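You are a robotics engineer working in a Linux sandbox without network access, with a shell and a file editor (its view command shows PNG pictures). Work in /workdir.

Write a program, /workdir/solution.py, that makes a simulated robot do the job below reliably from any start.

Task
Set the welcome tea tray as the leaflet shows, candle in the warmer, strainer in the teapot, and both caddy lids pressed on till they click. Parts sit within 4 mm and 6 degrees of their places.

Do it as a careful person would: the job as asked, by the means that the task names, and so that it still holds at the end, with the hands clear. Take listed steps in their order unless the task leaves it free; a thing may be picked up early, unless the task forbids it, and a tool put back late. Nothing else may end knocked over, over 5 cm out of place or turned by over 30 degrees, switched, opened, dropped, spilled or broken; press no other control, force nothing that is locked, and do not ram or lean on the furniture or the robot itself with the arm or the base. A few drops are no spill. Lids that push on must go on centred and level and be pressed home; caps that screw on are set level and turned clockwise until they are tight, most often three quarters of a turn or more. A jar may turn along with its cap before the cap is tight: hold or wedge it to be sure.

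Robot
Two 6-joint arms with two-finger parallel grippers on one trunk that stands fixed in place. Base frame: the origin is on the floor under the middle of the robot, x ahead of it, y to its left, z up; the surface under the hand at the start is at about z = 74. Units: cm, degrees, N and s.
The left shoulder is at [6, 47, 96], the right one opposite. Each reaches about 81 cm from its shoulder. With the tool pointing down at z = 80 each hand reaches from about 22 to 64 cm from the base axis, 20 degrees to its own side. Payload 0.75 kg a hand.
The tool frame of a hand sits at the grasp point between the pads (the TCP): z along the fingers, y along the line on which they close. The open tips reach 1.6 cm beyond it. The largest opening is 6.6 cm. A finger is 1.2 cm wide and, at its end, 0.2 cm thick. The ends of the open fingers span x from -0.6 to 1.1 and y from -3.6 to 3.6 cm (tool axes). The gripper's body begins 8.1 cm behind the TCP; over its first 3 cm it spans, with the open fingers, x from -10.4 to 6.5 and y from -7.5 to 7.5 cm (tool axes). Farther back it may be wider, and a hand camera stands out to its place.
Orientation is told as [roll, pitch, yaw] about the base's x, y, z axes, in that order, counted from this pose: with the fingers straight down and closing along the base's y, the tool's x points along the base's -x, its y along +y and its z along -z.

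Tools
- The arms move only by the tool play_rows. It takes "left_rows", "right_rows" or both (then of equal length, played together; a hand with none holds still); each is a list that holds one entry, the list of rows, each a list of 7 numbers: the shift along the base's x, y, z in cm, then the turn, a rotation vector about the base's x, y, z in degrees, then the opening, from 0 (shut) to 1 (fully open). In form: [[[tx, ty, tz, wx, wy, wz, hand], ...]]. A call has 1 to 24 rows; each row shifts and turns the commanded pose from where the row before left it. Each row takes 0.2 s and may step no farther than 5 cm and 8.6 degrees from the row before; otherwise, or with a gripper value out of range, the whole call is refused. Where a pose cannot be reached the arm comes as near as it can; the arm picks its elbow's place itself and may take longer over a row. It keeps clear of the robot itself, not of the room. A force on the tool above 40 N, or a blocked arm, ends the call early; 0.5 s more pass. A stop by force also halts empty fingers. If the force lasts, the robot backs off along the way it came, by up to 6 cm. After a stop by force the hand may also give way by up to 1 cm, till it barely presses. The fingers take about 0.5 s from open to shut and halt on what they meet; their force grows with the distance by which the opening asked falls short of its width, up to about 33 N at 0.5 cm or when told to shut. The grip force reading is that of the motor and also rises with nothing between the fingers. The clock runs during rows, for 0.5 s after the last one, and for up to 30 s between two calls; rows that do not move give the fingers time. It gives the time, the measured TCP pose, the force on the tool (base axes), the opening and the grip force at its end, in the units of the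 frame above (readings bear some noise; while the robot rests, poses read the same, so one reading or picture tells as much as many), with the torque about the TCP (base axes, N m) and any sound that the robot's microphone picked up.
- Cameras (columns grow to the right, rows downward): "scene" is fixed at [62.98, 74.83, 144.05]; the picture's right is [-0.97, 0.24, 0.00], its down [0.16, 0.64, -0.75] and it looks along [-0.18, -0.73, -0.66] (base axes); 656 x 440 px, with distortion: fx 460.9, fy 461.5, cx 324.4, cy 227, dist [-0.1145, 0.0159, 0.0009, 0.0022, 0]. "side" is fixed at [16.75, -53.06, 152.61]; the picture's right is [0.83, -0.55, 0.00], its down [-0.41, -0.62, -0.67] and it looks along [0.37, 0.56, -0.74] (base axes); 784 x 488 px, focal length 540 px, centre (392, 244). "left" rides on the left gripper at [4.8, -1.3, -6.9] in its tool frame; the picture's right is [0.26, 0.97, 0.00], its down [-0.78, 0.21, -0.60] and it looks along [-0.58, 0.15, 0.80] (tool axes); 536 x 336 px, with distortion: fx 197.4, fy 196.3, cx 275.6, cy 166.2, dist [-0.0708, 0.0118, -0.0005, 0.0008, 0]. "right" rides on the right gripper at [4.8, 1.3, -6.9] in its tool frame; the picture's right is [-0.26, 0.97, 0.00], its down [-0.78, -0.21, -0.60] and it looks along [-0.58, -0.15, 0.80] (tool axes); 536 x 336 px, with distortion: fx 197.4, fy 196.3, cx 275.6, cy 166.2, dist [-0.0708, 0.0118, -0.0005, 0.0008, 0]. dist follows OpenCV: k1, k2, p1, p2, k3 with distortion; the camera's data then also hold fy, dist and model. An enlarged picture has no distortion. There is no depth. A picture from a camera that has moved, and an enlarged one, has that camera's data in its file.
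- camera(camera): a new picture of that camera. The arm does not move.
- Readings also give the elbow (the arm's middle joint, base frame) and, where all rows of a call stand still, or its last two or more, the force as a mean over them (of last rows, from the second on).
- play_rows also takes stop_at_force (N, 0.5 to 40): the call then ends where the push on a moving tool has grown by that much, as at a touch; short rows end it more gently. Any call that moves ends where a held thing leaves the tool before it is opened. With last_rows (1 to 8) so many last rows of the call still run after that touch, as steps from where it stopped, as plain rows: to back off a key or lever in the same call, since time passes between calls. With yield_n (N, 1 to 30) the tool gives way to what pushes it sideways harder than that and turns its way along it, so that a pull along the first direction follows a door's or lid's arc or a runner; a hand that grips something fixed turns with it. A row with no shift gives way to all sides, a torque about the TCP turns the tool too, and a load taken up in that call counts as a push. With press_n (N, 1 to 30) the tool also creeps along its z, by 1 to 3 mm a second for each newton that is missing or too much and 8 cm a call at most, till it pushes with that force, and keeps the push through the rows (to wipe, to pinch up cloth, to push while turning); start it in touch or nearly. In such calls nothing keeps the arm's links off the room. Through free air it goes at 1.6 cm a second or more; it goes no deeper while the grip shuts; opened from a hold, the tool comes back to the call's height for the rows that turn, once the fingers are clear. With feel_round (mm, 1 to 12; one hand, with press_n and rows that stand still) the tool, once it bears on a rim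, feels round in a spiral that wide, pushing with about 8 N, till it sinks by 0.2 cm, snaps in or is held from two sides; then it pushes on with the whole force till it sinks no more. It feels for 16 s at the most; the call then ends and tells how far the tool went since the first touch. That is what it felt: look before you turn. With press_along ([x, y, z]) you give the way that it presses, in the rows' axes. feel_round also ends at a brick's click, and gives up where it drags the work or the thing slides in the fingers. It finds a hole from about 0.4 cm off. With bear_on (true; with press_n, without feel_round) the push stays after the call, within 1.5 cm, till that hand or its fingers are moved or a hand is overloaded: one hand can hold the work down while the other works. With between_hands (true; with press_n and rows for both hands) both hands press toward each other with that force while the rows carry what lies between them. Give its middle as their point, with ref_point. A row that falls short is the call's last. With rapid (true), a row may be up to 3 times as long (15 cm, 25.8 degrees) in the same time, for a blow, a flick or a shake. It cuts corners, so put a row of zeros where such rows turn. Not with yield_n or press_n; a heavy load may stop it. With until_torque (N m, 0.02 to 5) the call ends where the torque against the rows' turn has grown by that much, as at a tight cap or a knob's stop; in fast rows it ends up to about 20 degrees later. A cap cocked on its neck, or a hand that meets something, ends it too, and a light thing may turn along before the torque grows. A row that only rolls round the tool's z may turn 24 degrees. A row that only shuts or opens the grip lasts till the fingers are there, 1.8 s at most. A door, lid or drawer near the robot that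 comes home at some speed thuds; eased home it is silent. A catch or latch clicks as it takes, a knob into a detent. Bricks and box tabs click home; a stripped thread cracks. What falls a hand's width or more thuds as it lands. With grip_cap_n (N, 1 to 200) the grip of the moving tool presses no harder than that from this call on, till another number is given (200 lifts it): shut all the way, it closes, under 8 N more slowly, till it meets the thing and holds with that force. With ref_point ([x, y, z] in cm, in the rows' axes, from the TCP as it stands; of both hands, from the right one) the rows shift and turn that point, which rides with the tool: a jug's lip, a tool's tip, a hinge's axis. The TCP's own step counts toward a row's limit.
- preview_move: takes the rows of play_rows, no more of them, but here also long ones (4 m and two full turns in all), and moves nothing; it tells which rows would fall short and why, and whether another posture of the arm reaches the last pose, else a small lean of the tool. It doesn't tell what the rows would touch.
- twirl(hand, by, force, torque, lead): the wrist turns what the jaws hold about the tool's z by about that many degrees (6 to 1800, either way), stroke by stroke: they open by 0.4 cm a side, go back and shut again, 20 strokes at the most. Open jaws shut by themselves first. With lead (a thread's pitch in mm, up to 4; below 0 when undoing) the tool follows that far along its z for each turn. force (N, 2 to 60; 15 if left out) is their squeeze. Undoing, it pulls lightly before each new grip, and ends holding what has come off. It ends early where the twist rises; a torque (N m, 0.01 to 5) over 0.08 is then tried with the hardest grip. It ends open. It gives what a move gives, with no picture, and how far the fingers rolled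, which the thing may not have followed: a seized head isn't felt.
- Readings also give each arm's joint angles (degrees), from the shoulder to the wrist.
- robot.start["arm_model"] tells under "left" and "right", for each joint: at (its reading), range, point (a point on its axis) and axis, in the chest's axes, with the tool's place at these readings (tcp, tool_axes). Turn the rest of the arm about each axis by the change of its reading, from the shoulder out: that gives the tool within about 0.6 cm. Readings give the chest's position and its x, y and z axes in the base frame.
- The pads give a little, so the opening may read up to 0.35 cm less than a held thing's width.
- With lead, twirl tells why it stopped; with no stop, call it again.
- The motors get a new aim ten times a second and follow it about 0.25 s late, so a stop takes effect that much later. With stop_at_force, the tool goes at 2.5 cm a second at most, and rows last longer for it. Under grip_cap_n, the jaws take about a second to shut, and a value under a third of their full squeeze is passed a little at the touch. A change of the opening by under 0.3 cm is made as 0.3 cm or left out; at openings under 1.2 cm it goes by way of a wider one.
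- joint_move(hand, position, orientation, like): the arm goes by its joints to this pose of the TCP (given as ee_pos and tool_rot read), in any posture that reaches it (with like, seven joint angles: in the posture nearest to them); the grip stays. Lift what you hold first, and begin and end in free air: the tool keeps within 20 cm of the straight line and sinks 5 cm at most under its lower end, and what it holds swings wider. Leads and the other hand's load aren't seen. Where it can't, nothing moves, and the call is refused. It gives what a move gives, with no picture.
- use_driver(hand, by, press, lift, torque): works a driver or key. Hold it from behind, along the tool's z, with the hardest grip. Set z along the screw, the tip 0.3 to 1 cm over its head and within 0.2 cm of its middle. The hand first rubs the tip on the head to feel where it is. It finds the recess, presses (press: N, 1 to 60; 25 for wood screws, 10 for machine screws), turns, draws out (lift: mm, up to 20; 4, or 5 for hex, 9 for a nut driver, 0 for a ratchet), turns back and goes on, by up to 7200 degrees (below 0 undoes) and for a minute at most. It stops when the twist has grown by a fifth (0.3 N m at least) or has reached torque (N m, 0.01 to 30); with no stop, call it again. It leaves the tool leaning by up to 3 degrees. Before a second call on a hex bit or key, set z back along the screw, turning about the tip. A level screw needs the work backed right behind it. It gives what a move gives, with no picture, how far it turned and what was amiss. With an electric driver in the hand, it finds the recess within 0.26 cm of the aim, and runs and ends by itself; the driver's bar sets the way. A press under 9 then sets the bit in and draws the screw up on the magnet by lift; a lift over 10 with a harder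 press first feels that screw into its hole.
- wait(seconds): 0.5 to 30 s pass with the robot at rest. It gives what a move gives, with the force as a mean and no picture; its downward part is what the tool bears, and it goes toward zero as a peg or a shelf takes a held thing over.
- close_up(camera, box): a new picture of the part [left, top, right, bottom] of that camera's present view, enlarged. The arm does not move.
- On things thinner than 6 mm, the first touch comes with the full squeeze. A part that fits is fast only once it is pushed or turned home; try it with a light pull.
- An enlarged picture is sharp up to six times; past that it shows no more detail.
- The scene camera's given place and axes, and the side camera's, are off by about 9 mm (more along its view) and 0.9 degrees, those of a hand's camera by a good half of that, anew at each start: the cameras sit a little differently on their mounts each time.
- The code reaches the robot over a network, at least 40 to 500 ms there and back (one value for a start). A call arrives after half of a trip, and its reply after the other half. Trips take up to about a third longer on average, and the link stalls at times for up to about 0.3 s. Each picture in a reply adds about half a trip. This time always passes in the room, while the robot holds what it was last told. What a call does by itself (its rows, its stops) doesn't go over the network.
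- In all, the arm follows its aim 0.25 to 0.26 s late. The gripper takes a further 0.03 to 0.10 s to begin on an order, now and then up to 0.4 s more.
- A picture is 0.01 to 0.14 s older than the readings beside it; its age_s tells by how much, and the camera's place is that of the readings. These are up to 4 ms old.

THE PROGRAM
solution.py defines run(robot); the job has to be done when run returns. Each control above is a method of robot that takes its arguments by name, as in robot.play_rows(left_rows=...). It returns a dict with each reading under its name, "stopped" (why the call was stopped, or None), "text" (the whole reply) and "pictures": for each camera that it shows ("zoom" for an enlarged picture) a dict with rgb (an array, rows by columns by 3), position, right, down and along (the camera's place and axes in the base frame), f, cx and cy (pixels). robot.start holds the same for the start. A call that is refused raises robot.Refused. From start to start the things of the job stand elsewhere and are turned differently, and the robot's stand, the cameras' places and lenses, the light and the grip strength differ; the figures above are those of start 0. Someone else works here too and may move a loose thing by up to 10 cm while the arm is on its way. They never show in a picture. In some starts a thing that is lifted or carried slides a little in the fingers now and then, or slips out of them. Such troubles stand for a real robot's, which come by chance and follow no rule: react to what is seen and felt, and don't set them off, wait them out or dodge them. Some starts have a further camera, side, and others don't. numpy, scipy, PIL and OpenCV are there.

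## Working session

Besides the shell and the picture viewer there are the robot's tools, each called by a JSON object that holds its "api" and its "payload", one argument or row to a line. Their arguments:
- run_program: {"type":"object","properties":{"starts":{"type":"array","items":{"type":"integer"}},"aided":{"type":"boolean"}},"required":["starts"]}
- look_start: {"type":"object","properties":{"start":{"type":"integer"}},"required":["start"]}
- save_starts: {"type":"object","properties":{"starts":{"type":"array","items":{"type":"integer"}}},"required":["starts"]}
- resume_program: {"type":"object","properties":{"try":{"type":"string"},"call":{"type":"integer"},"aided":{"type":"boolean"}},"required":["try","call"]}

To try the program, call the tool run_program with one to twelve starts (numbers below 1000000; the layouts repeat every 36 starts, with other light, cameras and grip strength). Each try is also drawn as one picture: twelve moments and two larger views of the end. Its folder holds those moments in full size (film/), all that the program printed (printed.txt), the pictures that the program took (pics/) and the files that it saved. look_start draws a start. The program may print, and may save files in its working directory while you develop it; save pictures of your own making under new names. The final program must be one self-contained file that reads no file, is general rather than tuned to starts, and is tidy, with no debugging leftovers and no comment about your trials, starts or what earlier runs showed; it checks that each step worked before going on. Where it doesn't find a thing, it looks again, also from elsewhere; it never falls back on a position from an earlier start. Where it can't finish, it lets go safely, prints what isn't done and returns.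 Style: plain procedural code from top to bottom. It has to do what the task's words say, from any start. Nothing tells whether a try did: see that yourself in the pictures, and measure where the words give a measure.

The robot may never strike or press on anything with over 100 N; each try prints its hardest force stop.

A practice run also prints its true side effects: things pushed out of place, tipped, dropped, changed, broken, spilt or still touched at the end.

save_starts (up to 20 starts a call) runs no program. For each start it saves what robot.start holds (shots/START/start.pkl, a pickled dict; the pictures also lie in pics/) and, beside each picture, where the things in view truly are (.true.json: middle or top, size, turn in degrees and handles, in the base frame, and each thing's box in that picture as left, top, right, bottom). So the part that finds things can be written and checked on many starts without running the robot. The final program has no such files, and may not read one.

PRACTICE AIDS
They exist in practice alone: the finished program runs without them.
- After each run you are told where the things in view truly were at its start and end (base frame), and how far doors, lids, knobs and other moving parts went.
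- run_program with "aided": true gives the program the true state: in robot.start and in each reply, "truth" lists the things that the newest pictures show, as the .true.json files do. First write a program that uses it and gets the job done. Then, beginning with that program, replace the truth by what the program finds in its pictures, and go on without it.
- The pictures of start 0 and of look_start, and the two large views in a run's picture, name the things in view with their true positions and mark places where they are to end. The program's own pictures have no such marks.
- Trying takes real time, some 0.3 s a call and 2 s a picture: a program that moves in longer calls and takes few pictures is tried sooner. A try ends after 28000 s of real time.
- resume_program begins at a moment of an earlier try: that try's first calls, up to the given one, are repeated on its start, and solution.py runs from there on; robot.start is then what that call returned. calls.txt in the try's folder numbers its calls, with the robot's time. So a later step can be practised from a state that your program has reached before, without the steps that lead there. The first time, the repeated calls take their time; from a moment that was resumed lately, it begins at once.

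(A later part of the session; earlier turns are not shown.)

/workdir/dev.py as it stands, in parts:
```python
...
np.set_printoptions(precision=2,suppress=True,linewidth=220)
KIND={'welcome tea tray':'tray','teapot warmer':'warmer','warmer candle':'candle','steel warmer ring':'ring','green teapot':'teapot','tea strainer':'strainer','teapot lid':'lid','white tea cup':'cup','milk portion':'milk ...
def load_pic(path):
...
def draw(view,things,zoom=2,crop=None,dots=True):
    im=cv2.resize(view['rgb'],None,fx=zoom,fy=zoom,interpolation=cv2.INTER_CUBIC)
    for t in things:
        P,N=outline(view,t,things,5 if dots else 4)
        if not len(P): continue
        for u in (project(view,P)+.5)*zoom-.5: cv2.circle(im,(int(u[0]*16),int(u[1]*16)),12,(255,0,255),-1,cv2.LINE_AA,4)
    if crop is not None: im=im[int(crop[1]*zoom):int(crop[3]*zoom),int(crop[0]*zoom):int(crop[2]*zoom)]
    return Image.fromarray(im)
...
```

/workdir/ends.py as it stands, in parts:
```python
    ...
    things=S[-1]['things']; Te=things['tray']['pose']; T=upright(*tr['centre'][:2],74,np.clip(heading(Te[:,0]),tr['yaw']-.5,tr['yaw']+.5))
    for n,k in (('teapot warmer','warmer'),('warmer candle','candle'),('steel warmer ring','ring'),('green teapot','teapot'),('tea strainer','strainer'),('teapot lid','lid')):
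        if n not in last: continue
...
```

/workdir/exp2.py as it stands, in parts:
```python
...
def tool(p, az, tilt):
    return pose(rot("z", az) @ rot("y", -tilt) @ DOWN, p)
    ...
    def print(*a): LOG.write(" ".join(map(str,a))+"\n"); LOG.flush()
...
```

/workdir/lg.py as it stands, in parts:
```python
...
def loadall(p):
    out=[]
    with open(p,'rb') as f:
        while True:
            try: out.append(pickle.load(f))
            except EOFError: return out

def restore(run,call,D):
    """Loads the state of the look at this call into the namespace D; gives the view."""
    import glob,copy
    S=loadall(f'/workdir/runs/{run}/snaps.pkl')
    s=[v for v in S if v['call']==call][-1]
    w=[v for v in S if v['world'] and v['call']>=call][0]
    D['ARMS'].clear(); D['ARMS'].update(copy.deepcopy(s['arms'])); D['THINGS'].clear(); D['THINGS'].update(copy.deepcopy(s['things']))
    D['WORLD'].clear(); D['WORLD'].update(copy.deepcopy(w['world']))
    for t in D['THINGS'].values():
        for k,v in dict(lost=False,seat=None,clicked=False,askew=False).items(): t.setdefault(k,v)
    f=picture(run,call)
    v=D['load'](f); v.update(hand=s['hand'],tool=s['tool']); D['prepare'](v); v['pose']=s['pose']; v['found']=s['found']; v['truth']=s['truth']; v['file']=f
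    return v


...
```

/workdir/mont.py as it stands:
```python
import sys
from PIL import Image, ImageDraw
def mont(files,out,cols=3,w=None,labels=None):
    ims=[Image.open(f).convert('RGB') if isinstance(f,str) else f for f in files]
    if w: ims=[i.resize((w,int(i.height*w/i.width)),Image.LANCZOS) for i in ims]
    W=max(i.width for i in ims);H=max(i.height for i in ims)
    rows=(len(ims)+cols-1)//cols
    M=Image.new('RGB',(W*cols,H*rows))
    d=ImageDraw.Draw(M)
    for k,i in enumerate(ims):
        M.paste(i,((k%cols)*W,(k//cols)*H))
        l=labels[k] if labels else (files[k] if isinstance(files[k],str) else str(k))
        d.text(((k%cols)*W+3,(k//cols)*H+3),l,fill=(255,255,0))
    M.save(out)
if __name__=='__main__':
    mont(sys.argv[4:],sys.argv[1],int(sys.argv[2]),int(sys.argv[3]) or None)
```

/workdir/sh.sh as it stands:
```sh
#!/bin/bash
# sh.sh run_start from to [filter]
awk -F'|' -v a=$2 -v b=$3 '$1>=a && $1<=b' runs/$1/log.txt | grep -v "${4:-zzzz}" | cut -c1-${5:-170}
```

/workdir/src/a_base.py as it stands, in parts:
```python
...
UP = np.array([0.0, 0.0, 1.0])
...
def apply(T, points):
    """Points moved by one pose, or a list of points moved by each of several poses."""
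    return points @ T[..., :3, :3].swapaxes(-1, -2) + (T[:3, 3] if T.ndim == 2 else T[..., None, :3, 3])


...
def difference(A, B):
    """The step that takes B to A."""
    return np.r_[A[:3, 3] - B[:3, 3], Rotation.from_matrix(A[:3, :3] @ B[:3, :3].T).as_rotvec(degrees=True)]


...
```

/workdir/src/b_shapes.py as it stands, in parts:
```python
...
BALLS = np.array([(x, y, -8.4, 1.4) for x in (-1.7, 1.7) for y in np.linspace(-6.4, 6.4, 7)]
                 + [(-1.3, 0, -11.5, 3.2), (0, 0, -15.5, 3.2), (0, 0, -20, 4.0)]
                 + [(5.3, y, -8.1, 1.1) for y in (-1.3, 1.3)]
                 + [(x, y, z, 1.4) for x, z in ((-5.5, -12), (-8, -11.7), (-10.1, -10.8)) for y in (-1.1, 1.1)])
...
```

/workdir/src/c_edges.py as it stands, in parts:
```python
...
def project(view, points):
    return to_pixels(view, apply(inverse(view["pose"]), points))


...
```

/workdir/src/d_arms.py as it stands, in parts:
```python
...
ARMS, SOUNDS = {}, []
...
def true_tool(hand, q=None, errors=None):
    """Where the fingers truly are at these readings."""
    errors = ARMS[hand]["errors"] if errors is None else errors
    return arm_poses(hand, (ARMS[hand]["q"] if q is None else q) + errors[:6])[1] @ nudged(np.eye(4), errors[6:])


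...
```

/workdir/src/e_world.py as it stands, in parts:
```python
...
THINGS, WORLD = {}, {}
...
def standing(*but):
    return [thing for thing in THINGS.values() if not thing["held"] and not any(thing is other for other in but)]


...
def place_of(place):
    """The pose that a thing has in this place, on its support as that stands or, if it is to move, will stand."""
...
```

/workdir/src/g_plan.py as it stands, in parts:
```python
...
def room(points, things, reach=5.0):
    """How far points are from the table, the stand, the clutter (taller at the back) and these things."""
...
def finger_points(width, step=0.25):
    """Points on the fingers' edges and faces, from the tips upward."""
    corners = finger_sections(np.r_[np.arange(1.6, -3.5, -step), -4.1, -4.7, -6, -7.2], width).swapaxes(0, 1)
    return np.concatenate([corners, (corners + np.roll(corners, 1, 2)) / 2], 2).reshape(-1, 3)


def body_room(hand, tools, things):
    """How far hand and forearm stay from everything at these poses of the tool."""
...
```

```bash
cd /workdir && python3 - <<'E'
import dev
from dev import *
from lg import *
ims=[]
for c in (535,537):
    v=restore('015_start119',c,vars(dev)); T=list(THINGS.values())
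    u=project(v,THINGS['teapot']['pose'][:3,3]+UP*4)
    ims.append(draw(v,T,4,(max(u[0]-95,0),max(u[1]-80,0),u[0]+95,u[1]+80)))
    print(v['found'], difference(THINGS['teapot']['pose'],place_of('teapot')),[ (t['name'],t['yaw']) for t in v['truth'] if 'teapot' in t['name'] or 'tray' in t['name']])
mont(ims,'pics/m.png',2)
E
grep -A22 "teapot -> teapot" runs/015_start119/log.txt | head -30 | cut -c1-150
```

```text
{'tray': (0.7550107836723328, 139), 'ring': (0.5010626316070557, 26), 'cap 1': (0.798493504524231, 43), 'cap 2': (0.8302758932113647, 49), 'cup 2': (0.711966335773468, 54), 'teapot': (0.4033084213733673, 46), 'warmer': (0.8016709089279175, 30), 'lid': (0.3676975667476654, 72), 'strainer': (0.8617842793464661, 19), 'milk 1': (0.8792206048965454, 21), 'milk 2': (0.9022712111473083, 27), 'red': (0.742669939994812, 9), 'green': (0.8477849960327148, 10)} [-0.05  0.16  0.04 -0.01 -0.13  0.95] [('welcome tea tray', -83.0), ('teapot warmer', 149.0), ('green teapot', -139.0), ('teapot lid', 128.0)]
{'tray': (0.698176383972168, 121), 'candle': (0.13945402204990387, 6), 'ring': (0.45087164640426636, 133), 'cap 1': (0.7659311890602112, 45), 'cap 2': (0.7737877368927002, 54), 'cup 2': (0.7707829475402832, 40), 'warmer': (0.7511330246925354, 43), 'lid': (0.1775917112827301, 77), 'strainer': (0.39136388897895813, 44), 'milk 1': (0.8767129778862, 31), 'milk 2': (0.8233004212379456, 33), 'red': (0.7945547103881836, 13), 'green': (0.543027400970459, 17)} [-0.06  0.15  0.04 -0.01 -0.13  0.96] [('welcome tea tray', -83.0), ('teapot warmer', 149.0), ('green teapot', -139.0), ('teapot lid', 128.0)]
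135|teapot -> teapot left cost 6.8 tilt 15 spot True
137|   locate 0.64 [-0.01 -0.00  0.01 -0.00 -0.01 -0.12]
143|   locate 0.66 [-0.00  0.00  0.00 -0.01 -0.01 -0.14]
144|   grip miss [-0.18  0.11  0.02] width 5.92
145|  set down teapot None [49.00 28.00 74.00]
147|   in hand 0.73 [ 0.00 -0.05  0.18  0.41 -0.37 -0.28]
149|   lower from [0.04 0.04 0.59] to -0.15 left [0.20 0.04 0.20]
150|   lower from [0.04 0.04 0.59] to -0.45 left [0.36 0.00 0.20]
151|   in hand 0.74 [ 0.03 -0.00  0.00  0.04  0.25  0.02]
151|   down? [ 0.31 -0.06  0.21] highest 0.26 lean 0.9
152|   sprang [ 0.07 -0.11  0.22] 5
154|   let go level 0.70 [ 0.10 -0.09  0.12] askew 0.70 [ 0.07 -0.12  0.18] lean 0.2 turn 0.0
154|   seat None lost False
154|teapot -> teapot left cost 2.4 tilt 21 spot False
156|   locate 0.76 [-0.00 -0.00  0.00 -0.03 -0.00  0.15]
159|   locate 0.74 [ 0.00 -0.00  0.00 -0.03 -0.03  0.05]
160|   grip miss [-0.01 -0.10  0.01] width 5.85
161|  set down teapot teapot [59.59 11.65 79.12]
163|   in hand 0.72 [ 0.19 -0.07  0.16  0.16 -0.21 -0.89]
165|   in hand 0.71 [ 0.01 -0.01 -0.00  0.09  0.10  0.03]
167|   lower from [0.06 0.01 1.30] to -0.15 left [-0.04 -0.06  0.10]
168|   in hand 0.68 [-0.02  0.02 -0.00 -0.16 -0.16 -0.03]
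168|   down? [-0.07  0.00  0.12] highest 0.13 lean 0.3
169|   sprang [ 0.09 -0.02  0.22] 5
171|   let go level 0.68 [-0.08 -0.03  0.06] askew 0.68 [-0.05 -0.05  0.07] lean 0.8 turn 0.6
171|   seat teapot lost False
171|strainer -> strainer left cost 2.7 tilt 24 spot False
173|   locate 0.81 [-0.00  0.01  0.01  0.00 -0.02  0.00]
176|   locate 0.76 [-0.00  0.00  0.00  0.01 -0.01  0.00]
177|   grip miss [-0.01  0.07  0.01] width 4.75
```

View /workdir/pics/m.png

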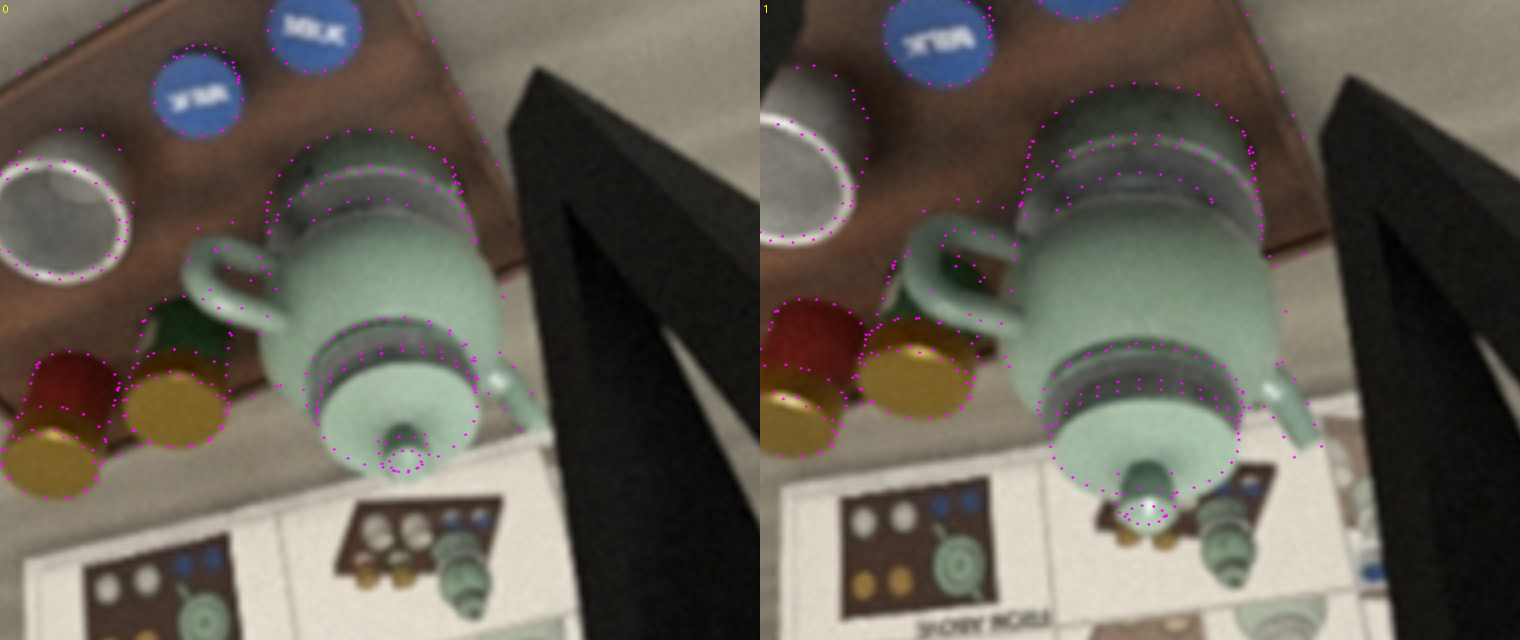

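```bash
cd /workdir && cat > moved.py <<'E'
# prints when a thing that was not in the hand changed its true pose
import sys,glob
from lg import *
for r in sorted(glob.glob('runs/%s*'%sys.argv[1])):
    S=[s for s in loadall(r+'/snaps.pkl') if s['truth']]; last={}; out=[]
    log=[l for l in open(r+'/log.txt') if ' -> ' in l and 'centre' not in l and 'first' not in l or '|press' in l or '|pinch' in l]
    for s in S:
        act=[l for l in log if int(l.split('|')[0])<s['call']]
        act=act[-1].split(' cost')[0] if act else ''
        for t in s['truth']:
            if t['name'] in('white tea cup','milk portion','caddy lid'):
                c=[k for k in last if k[0]==t['name'] and np.linalg.norm(np.subtract(last[k][0]['centre'],t['centre']))<2]
                key=c[0] if c else (t['name'],s['call'],tuple(t['centre']))
            else: key=(t['name'],)
            if key in last:
                o,c0=last[key]; d=np.subtract(t['centre'],o['centre']); dy=(t['yaw']-o['yaw']+180)%360-180
                short={'welcome tea tray':'pinch','teapot warmer':'warmer','warmer candle':'candle','steel warmer ring':'ring','green teapot':'teapot','tea strainer':'strainer','teapot lid':'lid','white tea cup':'cup','milk portion':'milk','green tea caddy':'green','red tea caddy':'red','caddy lid':'cap'}.get(t['name'],'zz')
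                acts=[l.split('|')[1] for l in log if int(l.split('|')[0])<s['call']]; n=sum(int(l.split('|')[0])>=c0 for l in log if int(l.split('|')[0])<s['call'])
                own=any(a.startswith(short) or a.startswith('press') and short in('cap','red','green') for a in acts[-n-1:])
                if not own and (np.linalg.norm(d)>.22 or abs(dy)>1.5 and short in('teapot','pinch') or abs(dy)>8): out.append('   %d-%d %s d %s yaw %+d during %s'%(c0,s['call'],t['name'],d.round(1),dy,act))
            last[key]=(t,s['call'])
    print(r); print('\n'.join(out))
E
python3 moved.py 015
```

```text
runs/015_start119
   16-18 thin red candle d [15.  0.  0.] yaw +0 during 
   4-20 leaf sprig d [-24.   0.   0.] yaw -6 during 
   18-28 thin red candle d [-15.   0.   0.] yaw +0 during 
   52-117 leaf sprig d [12.  0.  0.] yaw +12 during 115|ring -> ring left
   121-137 leaf sprig d [12.  0.  0.] yaw -6 during 135|teapot -> teapot left
   143-147 leaf sprig d [-12.   0.   0.] yaw +6 during 135|teapot -> teapot left
   214-217 thin red candle d [10.  0.  0.] yaw +0 during 214|green -> green right
   221-239 thin red candle d [-10.   0.   0.] yaw +0 during 236|red -> red right
   239-261 thin red candle d [10.  0.  0.] yaw +0 during 259|cap 2 -> cap 1 right
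   159-339 leaf sprig d [-12.   0.   0.] yaw -12 during 323|cup 1 -> cup 1 right
   296-425 thin red candle d [-10.   0.   0.] yaw +0 during 422|milk 1 -> milk 1 left
   470-477 welcome tea tray d [ 0.5 -0.3  0. ] yaw -1 during 447|milk 1 -> milk 1 left
   470-477 teapot warmer d [ 0.5 -0.3  0. ] yaw +0 during 447|milk 1 -> milk 1 left
   470-477 warmer candle d [ 0.5 -0.3  0. ] yaw +0 during 447|milk 1 -> milk 1 left
   470-477 steel warmer ring d [ 0.7 -0.5  0. ] yaw +1 during 447|milk 1 -> milk 1 left
   470-477 green teapot d [ 0.8 -0.3  0. ] yaw +1 during 447|milk 1 -> milk 1 left
   470-477 tea strainer d [ 0.9 -0.3  0. ] yaw +0 during 447|milk 1 -> milk 1 left
   470-477 teapot lid d [ 0.9 -0.3  0. ] yaw +1 during 447|milk 1 -> milk 1 left
   470-477 white tea cup d [ 0.4 -0.2  0. ] yaw -1 during 447|milk 1 -> milk 1 left
   470-477 green tea caddy d [ 0.5 -0.3  0. ] yaw +0 during 447|milk 1 -> milk 1 left
   470-477 red tea caddy d [ 0.4 -0.3  0. ] yaw -1 during 447|milk 1 -> milk 1 left
   470-477 caddy lid d [ 0.5 -0.3  0. ] yaw -1 during 447|milk 1 -> milk 1 left
   470-477 caddy lid d [ 0.4 -0.3  0. ] yaw -1 during 447|milk 1 -> milk 1 left
   582-587 steel warmer ring d [-0.2  0.1  0. ] yaw +1 during 575|teapot -> teapot left
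   589-594 steel warmer ring d [ 0.2 -0.1  0. ] yaw -1 during 575|teapot -> teapot left
runs/015_start120
   4-47 leaf sprig d [-24.   0.   0.] yaw -6 during 45|warmer -> warmer left
   79-96 leaf sprig d [12.  0.  0.] yaw +12 during 94|ring -> ring left
   99-118 leaf sprig d [12.  0.  0.] yaw -6 during 116|teapot -> teapot left
   121-126 leaf sprig d [-12.   0.   0.] yaw +6 during 116|teapot -> teapot left
   167-176 green teapot d [0.2 0.1 0. ] yaw +1 during 149|strainer -> strainer right
   242-297 thin red candle d [10.  0.  0.] yaw +0 during 295|cup 2 -> cup 1 right
   303-340 thin red candle d [-10.   0.   0.] yaw +0 during 337|milk 1 -> milk 1 left
runs/015_start126
   18-26 thin red candle d [-15.   0.   0.] yaw +0 during 
   71-121 leaf sprig d [12.  0.  0.] yaw +12 during 119|ring -> ring left
   125-153 leaf sprig d [12.  0.  0.] yaw -6 during 151|teapot -> teapot left
   158-162 leaf sprig d [-6.  0.  0.] yaw -6 during 151|teapot -> teapot left
   28-235 thin red candle d [5. 0. 0.] yaw +0 during 232|green -> green right
   174-246 leaf sprig d [-18.   0.   0.] yaw +0 during 232|green -> green right
   240-256 thin red candle d [-5.  0.  0.] yaw +0 during 253|green -> green left
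   260-296 thin red candle d [5. 0. 0.] yaw +0 during 293|red -> red right
   300-413 thin red candle d [10.  0.  0.] yaw +0 during 411|cup 1 -> cup 2 right
   418-436 thin red candle d [-15.   0.   0.] yaw +0 during 433|milk 1 -> milk 1 left
runs/015_start127
   4-14 leaf sprig d [-24.   0.   0.] yaw -6 during 
   16-18 thin red candle d [15.  0.  0.] yaw +0 during 
   18-28 thin red candle d [-15.   0.   0.] yaw +0 during 
   121-125 leaf sprig d [6. 0. 0.] yaw +6 during 121|ring -> ring left
   129-143 leaf sprig d [-6.  0.  0.] yaw -6 during 139|milk 2 -> milk 2 right
runs/015_start130
   26-47 leaf sprig d [-6.  0.  0.] yaw -6 during 45|warmer -> warmer left
   47-50 leaf sprig d [6. 0. 0.] yaw +6 during 45|warmer -> warmer left
   108-113 teapot warmer d [ 0.2 -0.1  0. ] yaw +0 during 95|candle -> candle left
   50-118 leaf sprig d [6. 0. 0.] yaw +6 during 116|ring -> ring left
   121-135 leaf sprig d [12.  0.  0.] yaw -6 during 133|teapot -> teapot left
   138-189 leaf sprig d [-18.   0.   0.] yaw +0 during 173|strainer -> strainer left
   180-286 thin red candle d [15.  0.  0.] yaw +0 during 284|red -> red right
   286-289 thin red candle d [-5.  0.  0.] yaw +0 during 284|red -> red right
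   289-306 thin red candle d [-10.   0.   0.] yaw +0 during 304|cap 2 -> cap 1 right
   317-321 green tea caddy d [0.2 0.2 0.1] yaw +0 during 304|cap 2 -> cap 1 right
   340-367 thin red candle d [10.  0.  0.] yaw +0 during 365|cup 1 -> cup 1 right
   371-413 thin red candle d [-10.   0.   0.] yaw +0 during 408|milk 2 -> milk 1 left
   436-440 tea strainer d [ 9.3 12.3  0. ] yaw -101 during 428|milk 1 -> milk 2 right
runs/015_start133
   4-20 leaf sprig d [-18.   0.   0.] yaw +0 during 
   26-44 leaf sprig d [-6.  0.  0.] yaw -6 during 42|warmer -> warmer left
   48-94 leaf sprig d [12.  0.  0.] yaw +12 during 92|ring -> ring left
   97-128 leaf sprig d [12.  0.  0.] yaw -6 during 126|teapot -> teapot left
   194-217 thin red candle d [5. 0. 0.] yaw +0 during 215|red -> red right
   133-225 leaf sprig d [-18.   0.   0.] yaw +0 during 215|red -> red right
   221-235 thin red candle d [10.  0.  0.] yaw +0 during 233|cap 1 -> cap 1 right
   244-252 green tea caddy d [0.2 0.1 0.1] yaw +3 during 233|cap 1 -> cap 1 right
   252-255 green tea caddy d [-0.2 -0.1 -0.1] yaw -1 during 233|cap 1 -> cap 1 right
   238-323 thin red candle d [-5.  0.  0.] yaw +0 during 321|milk 1 -> milk 1 right
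runs/015_start135
   4-20 leaf sprig d [-18.   0.   0.] yaw +0 during 
   42-61 leaf sprig d [-6.  0.  0.] yaw -6 during 59|warmer -> warmer left
   65-98 leaf sprig d [12.  0.  0.] yaw +12 during 96|ring -> ring left
   102-124 leaf sprig d [12.  0.  0.] yaw -6 during 122|teapot -> teapot left
   182-201 thin red candle d [5. 0. 0.] yaw +0 during 198|green -> green right
   204-246 thin red candle d [5. 0. 0.] yaw +0 during 244|cap 1 -> cap 1 right
   251-280 thin red candle d [-10.   0.   0.] yaw +0 during 278|cap 2 -> cap 2 right
   289-297 red tea caddy d [0.  0.2 0.2] yaw +4 during 278|cap 2 -> cap 2 right
   297-303 red tea caddy d [ 0.1 -0.2 -0.1] yaw -1 during 278|cap 2 -> cap 2 right
   127-335 leaf sprig d [-18.   0.   0.] yaw +0 during 326|cup 2 -> cup 1 right
runs/015_start136
   4-6 leaf sprig d [-6.  0.  0.] yaw -6 during 
   6-12 leaf sprig d [-12.   0.   0.] yaw +6 during 
   12-14 leaf sprig d [-6.  0.  0.] yaw -6 during 
   35-39 warmer candle d [0.5 6.3 2. ] yaw +4 during 
   28-39 leaf sprig d [6. 0. 0.] yaw +6 during 
   39-42 warmer candle d [ 0.2  0.1 -1.9] yaw +1 during 
   45-48 leaf sprig d [-6.  0.  0.] yaw -6 during 
   51-55 tea strainer d [-4.7 -3.4  2.1] yaw +0 during 
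   55-58 tea strainer d [ 0.   0.1 -2. ] yaw +0 during 
   99-138 leaf sprig d [6. 0. 0.] yaw +6 during 136|candle -> candle left
   143-156 leaf sprig d [-6.  0.  0.] yaw -6 during 153|candle -> candle right
   176-180 leaf sprig d [12.  0.  0.] yaw +12 during 176|ring -> ring left
   183-202 leaf sprig d [12.  0.  0.] yaw -6 during 200|teapot -> teapot left
   207-211 leaf sprig d [-18.   0.   0.] yaw +0 during 200|teapot -> teapot left
   224-276 leaf sprig d [-6.  0.  0.] yaw -6 during 273|strainer -> strainer right
   335-352 thin red candle d [10.  0.  0.] yaw +0 during 350|red -> red right
   369-373 thin red candle d [-5.  0.  0.] yaw +0 during 367|cap 1 -> cap 1 right
   373-488 thin red candle d [-5.  0.  0.] yaw +0 during 486|milk 1 -> milk 1 right
runs/015_start138
   4-14 leaf sprig d [-24.   0.   0.] yaw -6 during 
   16-18 thin red candle d [15.  0.  0.] yaw +0 during 
   18-28 thin red candle d [-15.   0.   0.] yaw +0 during 
   72-76 warmer candle d [23.8 -7.1  3.1] yaw +91 during 67|warmer -> warmer left
   76-78 warmer candle d [ 0.1  0.  -0.5] yaw +0 during 67|warmer -> warmer left
   78-84 warmer candle d [-0.4  0.  -1.9] yaw -1 during 67|warmer -> warmer left
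   64-89 leaf sprig d [12.  0.  0.] yaw +12 during 87|ring -> ring left
   93-122 leaf sprig d [12.  0.  0.] yaw -6 during 120|teapot -> teapot left
   127-131 leaf sprig d [-24.   0.   0.] yaw -6 during 120|teapot -> teapot left
   225-228 thin red candle d [10.  0.  0.] yaw +0 during 225|green -> green right
   272-317 thin red candle d [-5.  0.  0.] yaw +0 during 315|cap 2 -> cap 2 right
   322-352 thin red candle d [10.  0.  0.] yaw +0 during 348|cup 1 -> cup 1 right
   357-393 thin red candle d [-15.   0.   0.] yaw +0 during 390|milk 1 -> milk 1 left
runs/015_start140
   4-12 leaf sprig d [-18.   0.   0.] yaw +0 during 
   12-14 leaf sprig d [-6.  0.  0.] yaw -6 during 
   14-50 leaf sprig d [6. 0. 0.] yaw +6 during 48|warmer -> warmer right
   59-90 leaf sprig d [6. 0. 0.] yaw +6 during 88|candle -> candle left
   95-111 leaf sprig d [-12.   0.   0.] yaw -12 during 108|candle -> candle right
   115-136 leaf sprig d [12.  0.  0.] yaw +12 during 132|ring -> ring left
   139-158 leaf sprig d [12.  0.  0.] yaw -6 during 156|teapot -> teapot left
   163-167 leaf sprig d [-24.   0.   0.] yaw -6 during 156|teapot -> teapot left
   156-281 thin red candle d [5. 0. 0.] yaw +0 during 279|red -> red right
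   286-307 thin red candle d [-5.  0.  0.] yaw +0 during 305|cap 2 -> cap 1 right
   341-367 thin red candle d [15.  0.  0.] yaw +0 during 365|cup 1 -> cup 1 right
   372-411 thin red candle d [-15.   0.   0.] yaw +0 during 409|milk 2 -> milk 1 right
runs/015_start141
   4-20 leaf sprig d [-18.   0.   0.] yaw +0 during 
   44-62 leaf sprig d [-6.  0.  0.] yaw -6 during 60|warmer -> warmer left
   70-91 leaf sprig d [6. 0. 0.] yaw +6 during 81|candle -> candle right
   97-128 leaf sprig d [6. 0. 0.] yaw +6 during 126|ring -> ring left
   132-151 leaf sprig d [12.  0.  0.] yaw -6 during 149|teapot -> teapot left
   155-159 leaf sprig d [-6.  0.  0.] yaw -6 during 149|teapot -> teapot left
   171-215 leaf sprig d [-12.   0.   0.] yaw +6 during 204|lid -> lid right
   289-293 green tea caddy d [0.2 0.1 0.1] yaw +0 during 276|cap 2 -> cap 1 right
   261-337 thin red candle d [5. 0. 0.] yaw +0 during 335|cup 1 -> cup 1 right
   340-373 thin red candle d [10.  0.  0.] yaw +0 during 371|milk 1 -> milk 1 right
runs/015_start143
   75-93 leaf sprig d [-6.  0.  0.] yaw -6 during 91|candle -> candle left
   97-113 leaf sprig d [6. 0. 0.] yaw +6 during 110|candle -> candle right
   130-134 leaf sprig d [6. 0. 0.] yaw +6 during 130|ring -> ring left
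   138-166 leaf sprig d [12.  0.  0.] yaw -6 during 164|teapot -> teapot left
   184-202 leaf sprig d [-18.   0.   0.] yaw +0 during 199|strainer -> strainer right
   199-279 thin red candle d [15.  0.  0.] yaw +0 during 277|red -> red right
   282-328 thin red candle d [-10.   0.   0.] yaw +0 during 325|cap 1 -> cap 1 right
   332-353 thin red candle d [-5.  0.  0.] yaw +0 during 350|press cap 1 left tilt 12.0
   379-387 red tea caddy d [-0.1 -0.2  0. ] yaw +1 during 361|cap 2 -> cap 2 right
   465-468 thin red candle d [5. 0. 0.] yaw +0 during 465|milk 1 -> milk 1 right
   471-494 thin red candle d [-5.  0.  0.] yaw +0 during 490|milk 2 -> milk 2 left
```

```bash
cd /workdir && sed -i "s/        for t in s\['truth'\]:/        for t in [t for t in s['truth'] if t['name'] not in('leaf sprig','thin red candle')]:/" moved.py && ./sh.sh 015_start119 422 500 "zz" 150; ./sh.sh 015_start130 425 442
```

```text
422|   let go level 0.85 [-0.04 -0.03 -0.03] askew 0.85 [-0.05 -0.02 -0.03] lean 0.3 turn 0.0
422|   seat cup 1 lost False
422|milk 1 -> milk 1 left cost 1.6 tilt 12 spot False
425|   locate 0.72 [ 0.00 -0.00  0.00  0.01 -0.00 -0.00]
430|   locate 0.77 [ 0.00 -0.00 -0.00  0.00 -0.01 -0.00]
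431|   grip miss [-0.07  0.08 -0.07] width 3.15
432|  set down milk 1 milk 1 [49.62 13.11 74.67]
434|   in hand 0.82 [-0.02 -0.00 -0.29 -0.09  0.40  0.04]
436|   in hand 0.81 [ 0.00 -0.00 -0.00 -0.06 -0.00  0.02]
441|   lower from [-0.10  0.03  1.03] to -0.15 left [ 0.00 -0.15  0.12]
442|   in hand 0.51 [ 0.29  0.10  0.29 -2.48 -1.24  0.48]
442|   down? [-0.21  0.17 -0.23] highest -0.17 lean 2.6
443|   sprang [0.01 0.03 0.10] 5
445|   let go level 0.34 [ 0.09 -0.16  0.02] askew 0.82 [ 0.07 -0.04  0.64] lean 17.3 turn 0.0
445|   seat milk 1 lost True
445|find milk 1 left [49.41 13.27 74.43]
447|   recognise level 0.38 [49.39 13.30 74.43] True
447|   recognise askew 0.68 [49.47 13.26 75.18] lean 10
447|   recognise askew 0.71 [48.95 13.25 75.81] lean 3
447|milk 1 -> milk 1 left cost 1.6 tilt 12 spot False
449|   locate 0.67 [ 0.27 -0.04 -0.25 -3.42 -3.96 -0.09]
452|   locate 0.66 [ 0.40 -0.27 -0.19 -5.07 -9.12 -0.10]
454|   grip miss [ 0.08 -0.04  0.09] width 3.23
455|  set down milk 1 milk 1 [49.57 13.08 74.71]
457|   in hand 0.81 [ 0.06  0.13 -0.04 -2.68  1.92  0.69]
459|   in hand 0.80 [ 0.00 -0.00 -0.02 -0.08 -0.18  0.01]
461|   lower from [ 0.03 -0.07  1.32] to -0.15 left [ 0.17 -0.04 -0.08]
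462|   in hand 0.64 [  0.00  -0.10  -0.68   0.87 -12.56  -2.21]
462|   down? [-0.02 -0.00  0.54] highest 0.81 lean 11.7
468|   lower from [0.09 0.02 1.16] to -0.15 left [ 0.14 -0.13  0.41]
469|   lower from [0.09 0.02 1.16] to -0.45 left [ 0.14 -0.14  0.41]
470|   in hand 0.61 [ 0.64  0.05 -0.51 -4.71 -3.08 -0.97]
470|   down? [-0.28  0.28  0.85] highest 0.97 lean 5.3
476|   lower from [ 0.08 -0.16  1.09] to -0.15 left [0.26 0.13 1.04]
477|   in hand 0.70 [-0.18 -0.02  0.15  4.76  2.54  0.32]
477|   down? [-0.26  0.17  0.86] highest 1.00 lean 5.9
478|  set down milk 1 None [38.50 20.50 74.00]
480|   in hand 0.69 [-0.10 -0.08  0.09  2.34 -1.50 -1.09]
482|   lower from [-0.02  0.13  0.59] to -0.15 left [-0.02  0.05 -0.03]
483|   in hand 0.69 [-0.01  0.00  0.00 -0.11 -0.19 -0.03]
483|   down? [-0.13  0.03  0.04] highest 0.05 lean 0.4
484|   sprang [-0.10  0.03  0.01] 5
486|   let go level 0.79 [-0.06  0.11 -0.01] askew 0.79 [-0.07  0.12 -0.00] lean 0.4 turn 0.0
486|   seat None lost False
486|milk 1 -> milk 1 left cost 1.5 tilt 12 spot False
488|   locate 0.75 [ 0.00  0.00  0.01 -0.01  0.00  0.00]
493|   locate 0.82 [-0.00  0.00  0.00 -0.02 -0.01  0.00]
494|   grip miss [ 0.06 -0.10 -0.00] width 3.15
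495|  set down milk 1 milk 1 [49.67 13.03 74.72]
497|   in hand 0.79 [ 0.19  0.00 -0.16  0.50  0.32 -0.05]
499|   in hand 0.75 [-0.01  0.01 -0.00 -0.43 -0.11  0.02]
425|   in hand 0.76 [ 0.04  0.03 -0.13 -0.40 -0.21  0.08]
425|   down? [-0.04 -0.04  0.06] highest 0.07 lean 0.5
426|   sprang [0.02 0.03 0.11] 5
428|   let go level 0.76 [-0.00 -0.08  0.06] askew 0.81 [-0.08 -0.05  0.14] lean 0.9 turn 0.0
428|   seat milk 1 lost False
428|milk 1 -> milk 2 right cost 5.3 tilt 3 spot True
431|   locate 0.81 [ 0.00  0.00 -0.00 -0.00  0.00 -0.00]
436|   locate 0.74 [-0.00 -0.00 -0.00 -0.00  0.01  0.00]
437|   grip miss [-0.02 -0.05 -0.11] width 3.18
438|  set down milk 1 None [32.00 -0.50 74.00]
440|   in hand 0.66 [ 0.23 -0.00  0.00 -0.67 -0.03  0.06]
442|   lower from [-0.11 -0.06  0.26] to -0.15 left [-0.00  0.11  0.02]
```

```bash
cd /workdir && python3 - <<'E'
import dev
from dev import *
from lg import *
ims=[]
for c in (436,442,445,462,470,477):
    v=restore('015_start119',c,vars(dev)); T=list(THINGS.values())
    ims.append(draw(v,T,1))
    h='left'; tool=true_tool(h)
    print(c,[(t['centre'],t['tilt']) for t in v['truth'] if 'milk' in t['name'] or 'tray' in t['name']],'tool',tool[:3,3],'tray',THINGS['tray']['pose'][:3,3],'body room',body_room(h,tool[None],standing()), 'finger',room(apply(tool,finger_points(ARMS[h]['width'])),standing(THINGS['milk 1'])).min())
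    B=apply(tool,BALLS[:,:3]); g=room(B,standing(),7.)-BALLS[:,3]; print('   ball',BALLS[g.argmin()],g.min())
mont(ims,'pics/m.png',3)
for m in loadall('runs/015_start119/moves.pkl'):
    if 436<m['call']<478: print(m['call'],m['r']['left_ee_pos'],m['r']['left_contact_force'],m['r']['left_width'])
E
```

```text
436 [([56.7, 2.8, 75.0], 0), ([49.2, 12.4, 77.6], 1), ([38.8, -14.9, 75.2], 0)] tool [49.86 12.73 79.3 ] tray [57.32  3.28 73.85] body room [2.97] finger 1.775844796297245
   ball [-10.1   1.1 -10.8   1.4] 2.966237984341381
442 [([56.7, 2.8, 75.0], 0), ([49.2, 12.6, 76.3], 20), ([38.8, -14.9, 75.2], 0)] tool [49.69 12.92 77.56] tray [57.32  3.26 73.86] body room [1.67] finger 0.4006963421302481
   ball [-10.1   1.1 -10.8   1.4] 1.6732724547978148
445 [([56.7, 2.8, 75.0], 0), ([49.1, 12.6, 76.3], 23), ([38.8, -14.9, 75.2], 0)] tool [49.58 12.94 81.05] tray [57.3   3.26 73.86] body room [3.] finger 2.489033421801693
   ball [  0.   0. -20.   4.] 3.0
462 [([56.7, 2.8, 75.0], 0), ([49.1, 12.7, 76.2], 14), ([38.8, -14.9, 75.2], 0)] tool [50.02 12.75 77.76] tray [57.26  3.21 73.89] body room [1.64] finger 0.48407733249901463
   ball [-10.1   1.1 -10.8   1.4] 1.6360310077667237
470 [([56.7, 2.8, 75.0], 0), ([49.1, 12.6, 76.3], 17), ([38.8, -14.9, 75.2], 0)] tool [50.52 12.15 77.4 ] tray [57.27  3.23 73.89] body room [0.02] finger -0.1599999964237213
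   ball [-1.7  6.4 -8.4  1.4] 0.022387719154358
477 [([57.2, 2.5, 75.0], 0), ([49.6, 12.6, 76.7], 7), ([38.8, -14.9, 75.2], 0)] tool [50.65 12.24 77.45] tray [57.3   3.22 73.88] body room [-0.55] finger -0.4399999976158142
   ball [-1.7   4.27 -8.4   1.4 ] -0.5531161665916442
437 [49.47, 12.07, 78.54] [-9.2, 5.7, 1.1] 3.15
438 [49.26, 12.22, 78.18] [8.4, -7.7, -4.6] 3.15
439 [49.24, 12.24, 78.22] [7.7, -6.0, -4.1] 3.15
440 [49.54, 12.1, 78.62] [-1.0, 0.0, -3.9] 3.15
441 [49.36, 12.06, 77.32] [-7.3, 6.3, 5.9] 3.02
443 [49.38, 12.07, 77.22] [-6.3, 3.5, 3.9] 5.0
444 [49.24, 12.13, 80.75] [-0.4, -0.5, -5.5] 5.03
446 [42.94, 12.81, 92.7] [-12.5, 11.1, -3.1] 6.6
448 [48.54, 12.27, 82.07] [8.5, -7.5, -2.8] 5.0
450 [48.48, 12.58, 80.07] [6.6, -5.3, -3.6] 5.0
451 [48.55, 12.67, 78.48] [-5.9, 5.8, 3.0] 5.0
453 [48.41, 12.14, 78.24] [7.0, -4.8, -4.6] 5.0
454 [48.28, 12.09, 78.27] [3.9, -2.1, 0.5] 3.23
455 [48.23, 12.11, 80.22] [5.3, -5.9, -4.7] 3.23
456 [49.32, 11.72, 80.38] [-8.5, 5.8, 1.7] 3.23
458 [49.28, 12.05, 78.93] [-2.8, 0.7, 1.7] 3.23
460 [49.48, 11.88, 78.86] [-7.5, 6.2, 3.1] 3.23
461 [49.67, 11.89, 77.43] [-9.8, 7.2, 2.2] 3.0
463 [49.65, 11.95, 77.91] [-0.1, 0.5, -4.3] 3.0
464 [50.11, 11.64, 77.96] [-9.5, 8.0, 1.6] 3.0
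465 [50.05, 11.68, 77.89] [1.3, -0.4, 2.6] 3.0
466 [50.12, 11.61, 77.83] [-10.8, 9.4, 1.6] 3.0
467 [50.0, 11.5, 77.87] [5.6, -4.3, -3.5] 3.0
468 [50.17, 11.46, 77.08] [-12.5, 9.5, 7.7] 2.77
469 [50.18, 11.45, 77.07] [-12.7, 9.5, 11.1] 2.77
471 [50.16, 11.53, 77.46] [7.2, -6.2, -4.8] 2.75
472 [50.06, 10.86, 78.21] [-23.4, 15.9, 11.2] 2.75
473 [50.65, 10.79, 77.15] [-12.8, 9.1, 7.2] 2.75
474 [50.64, 11.1, 77.15] [5.9, -7.6, -1.6] 2.73
475 [50.67, 11.53, 77.13] [12.7, -11.9, -0.6] 2.73
476 [50.83, 11.39, 77.1] [-12.0, 10.4, 14.6] 2.7
```

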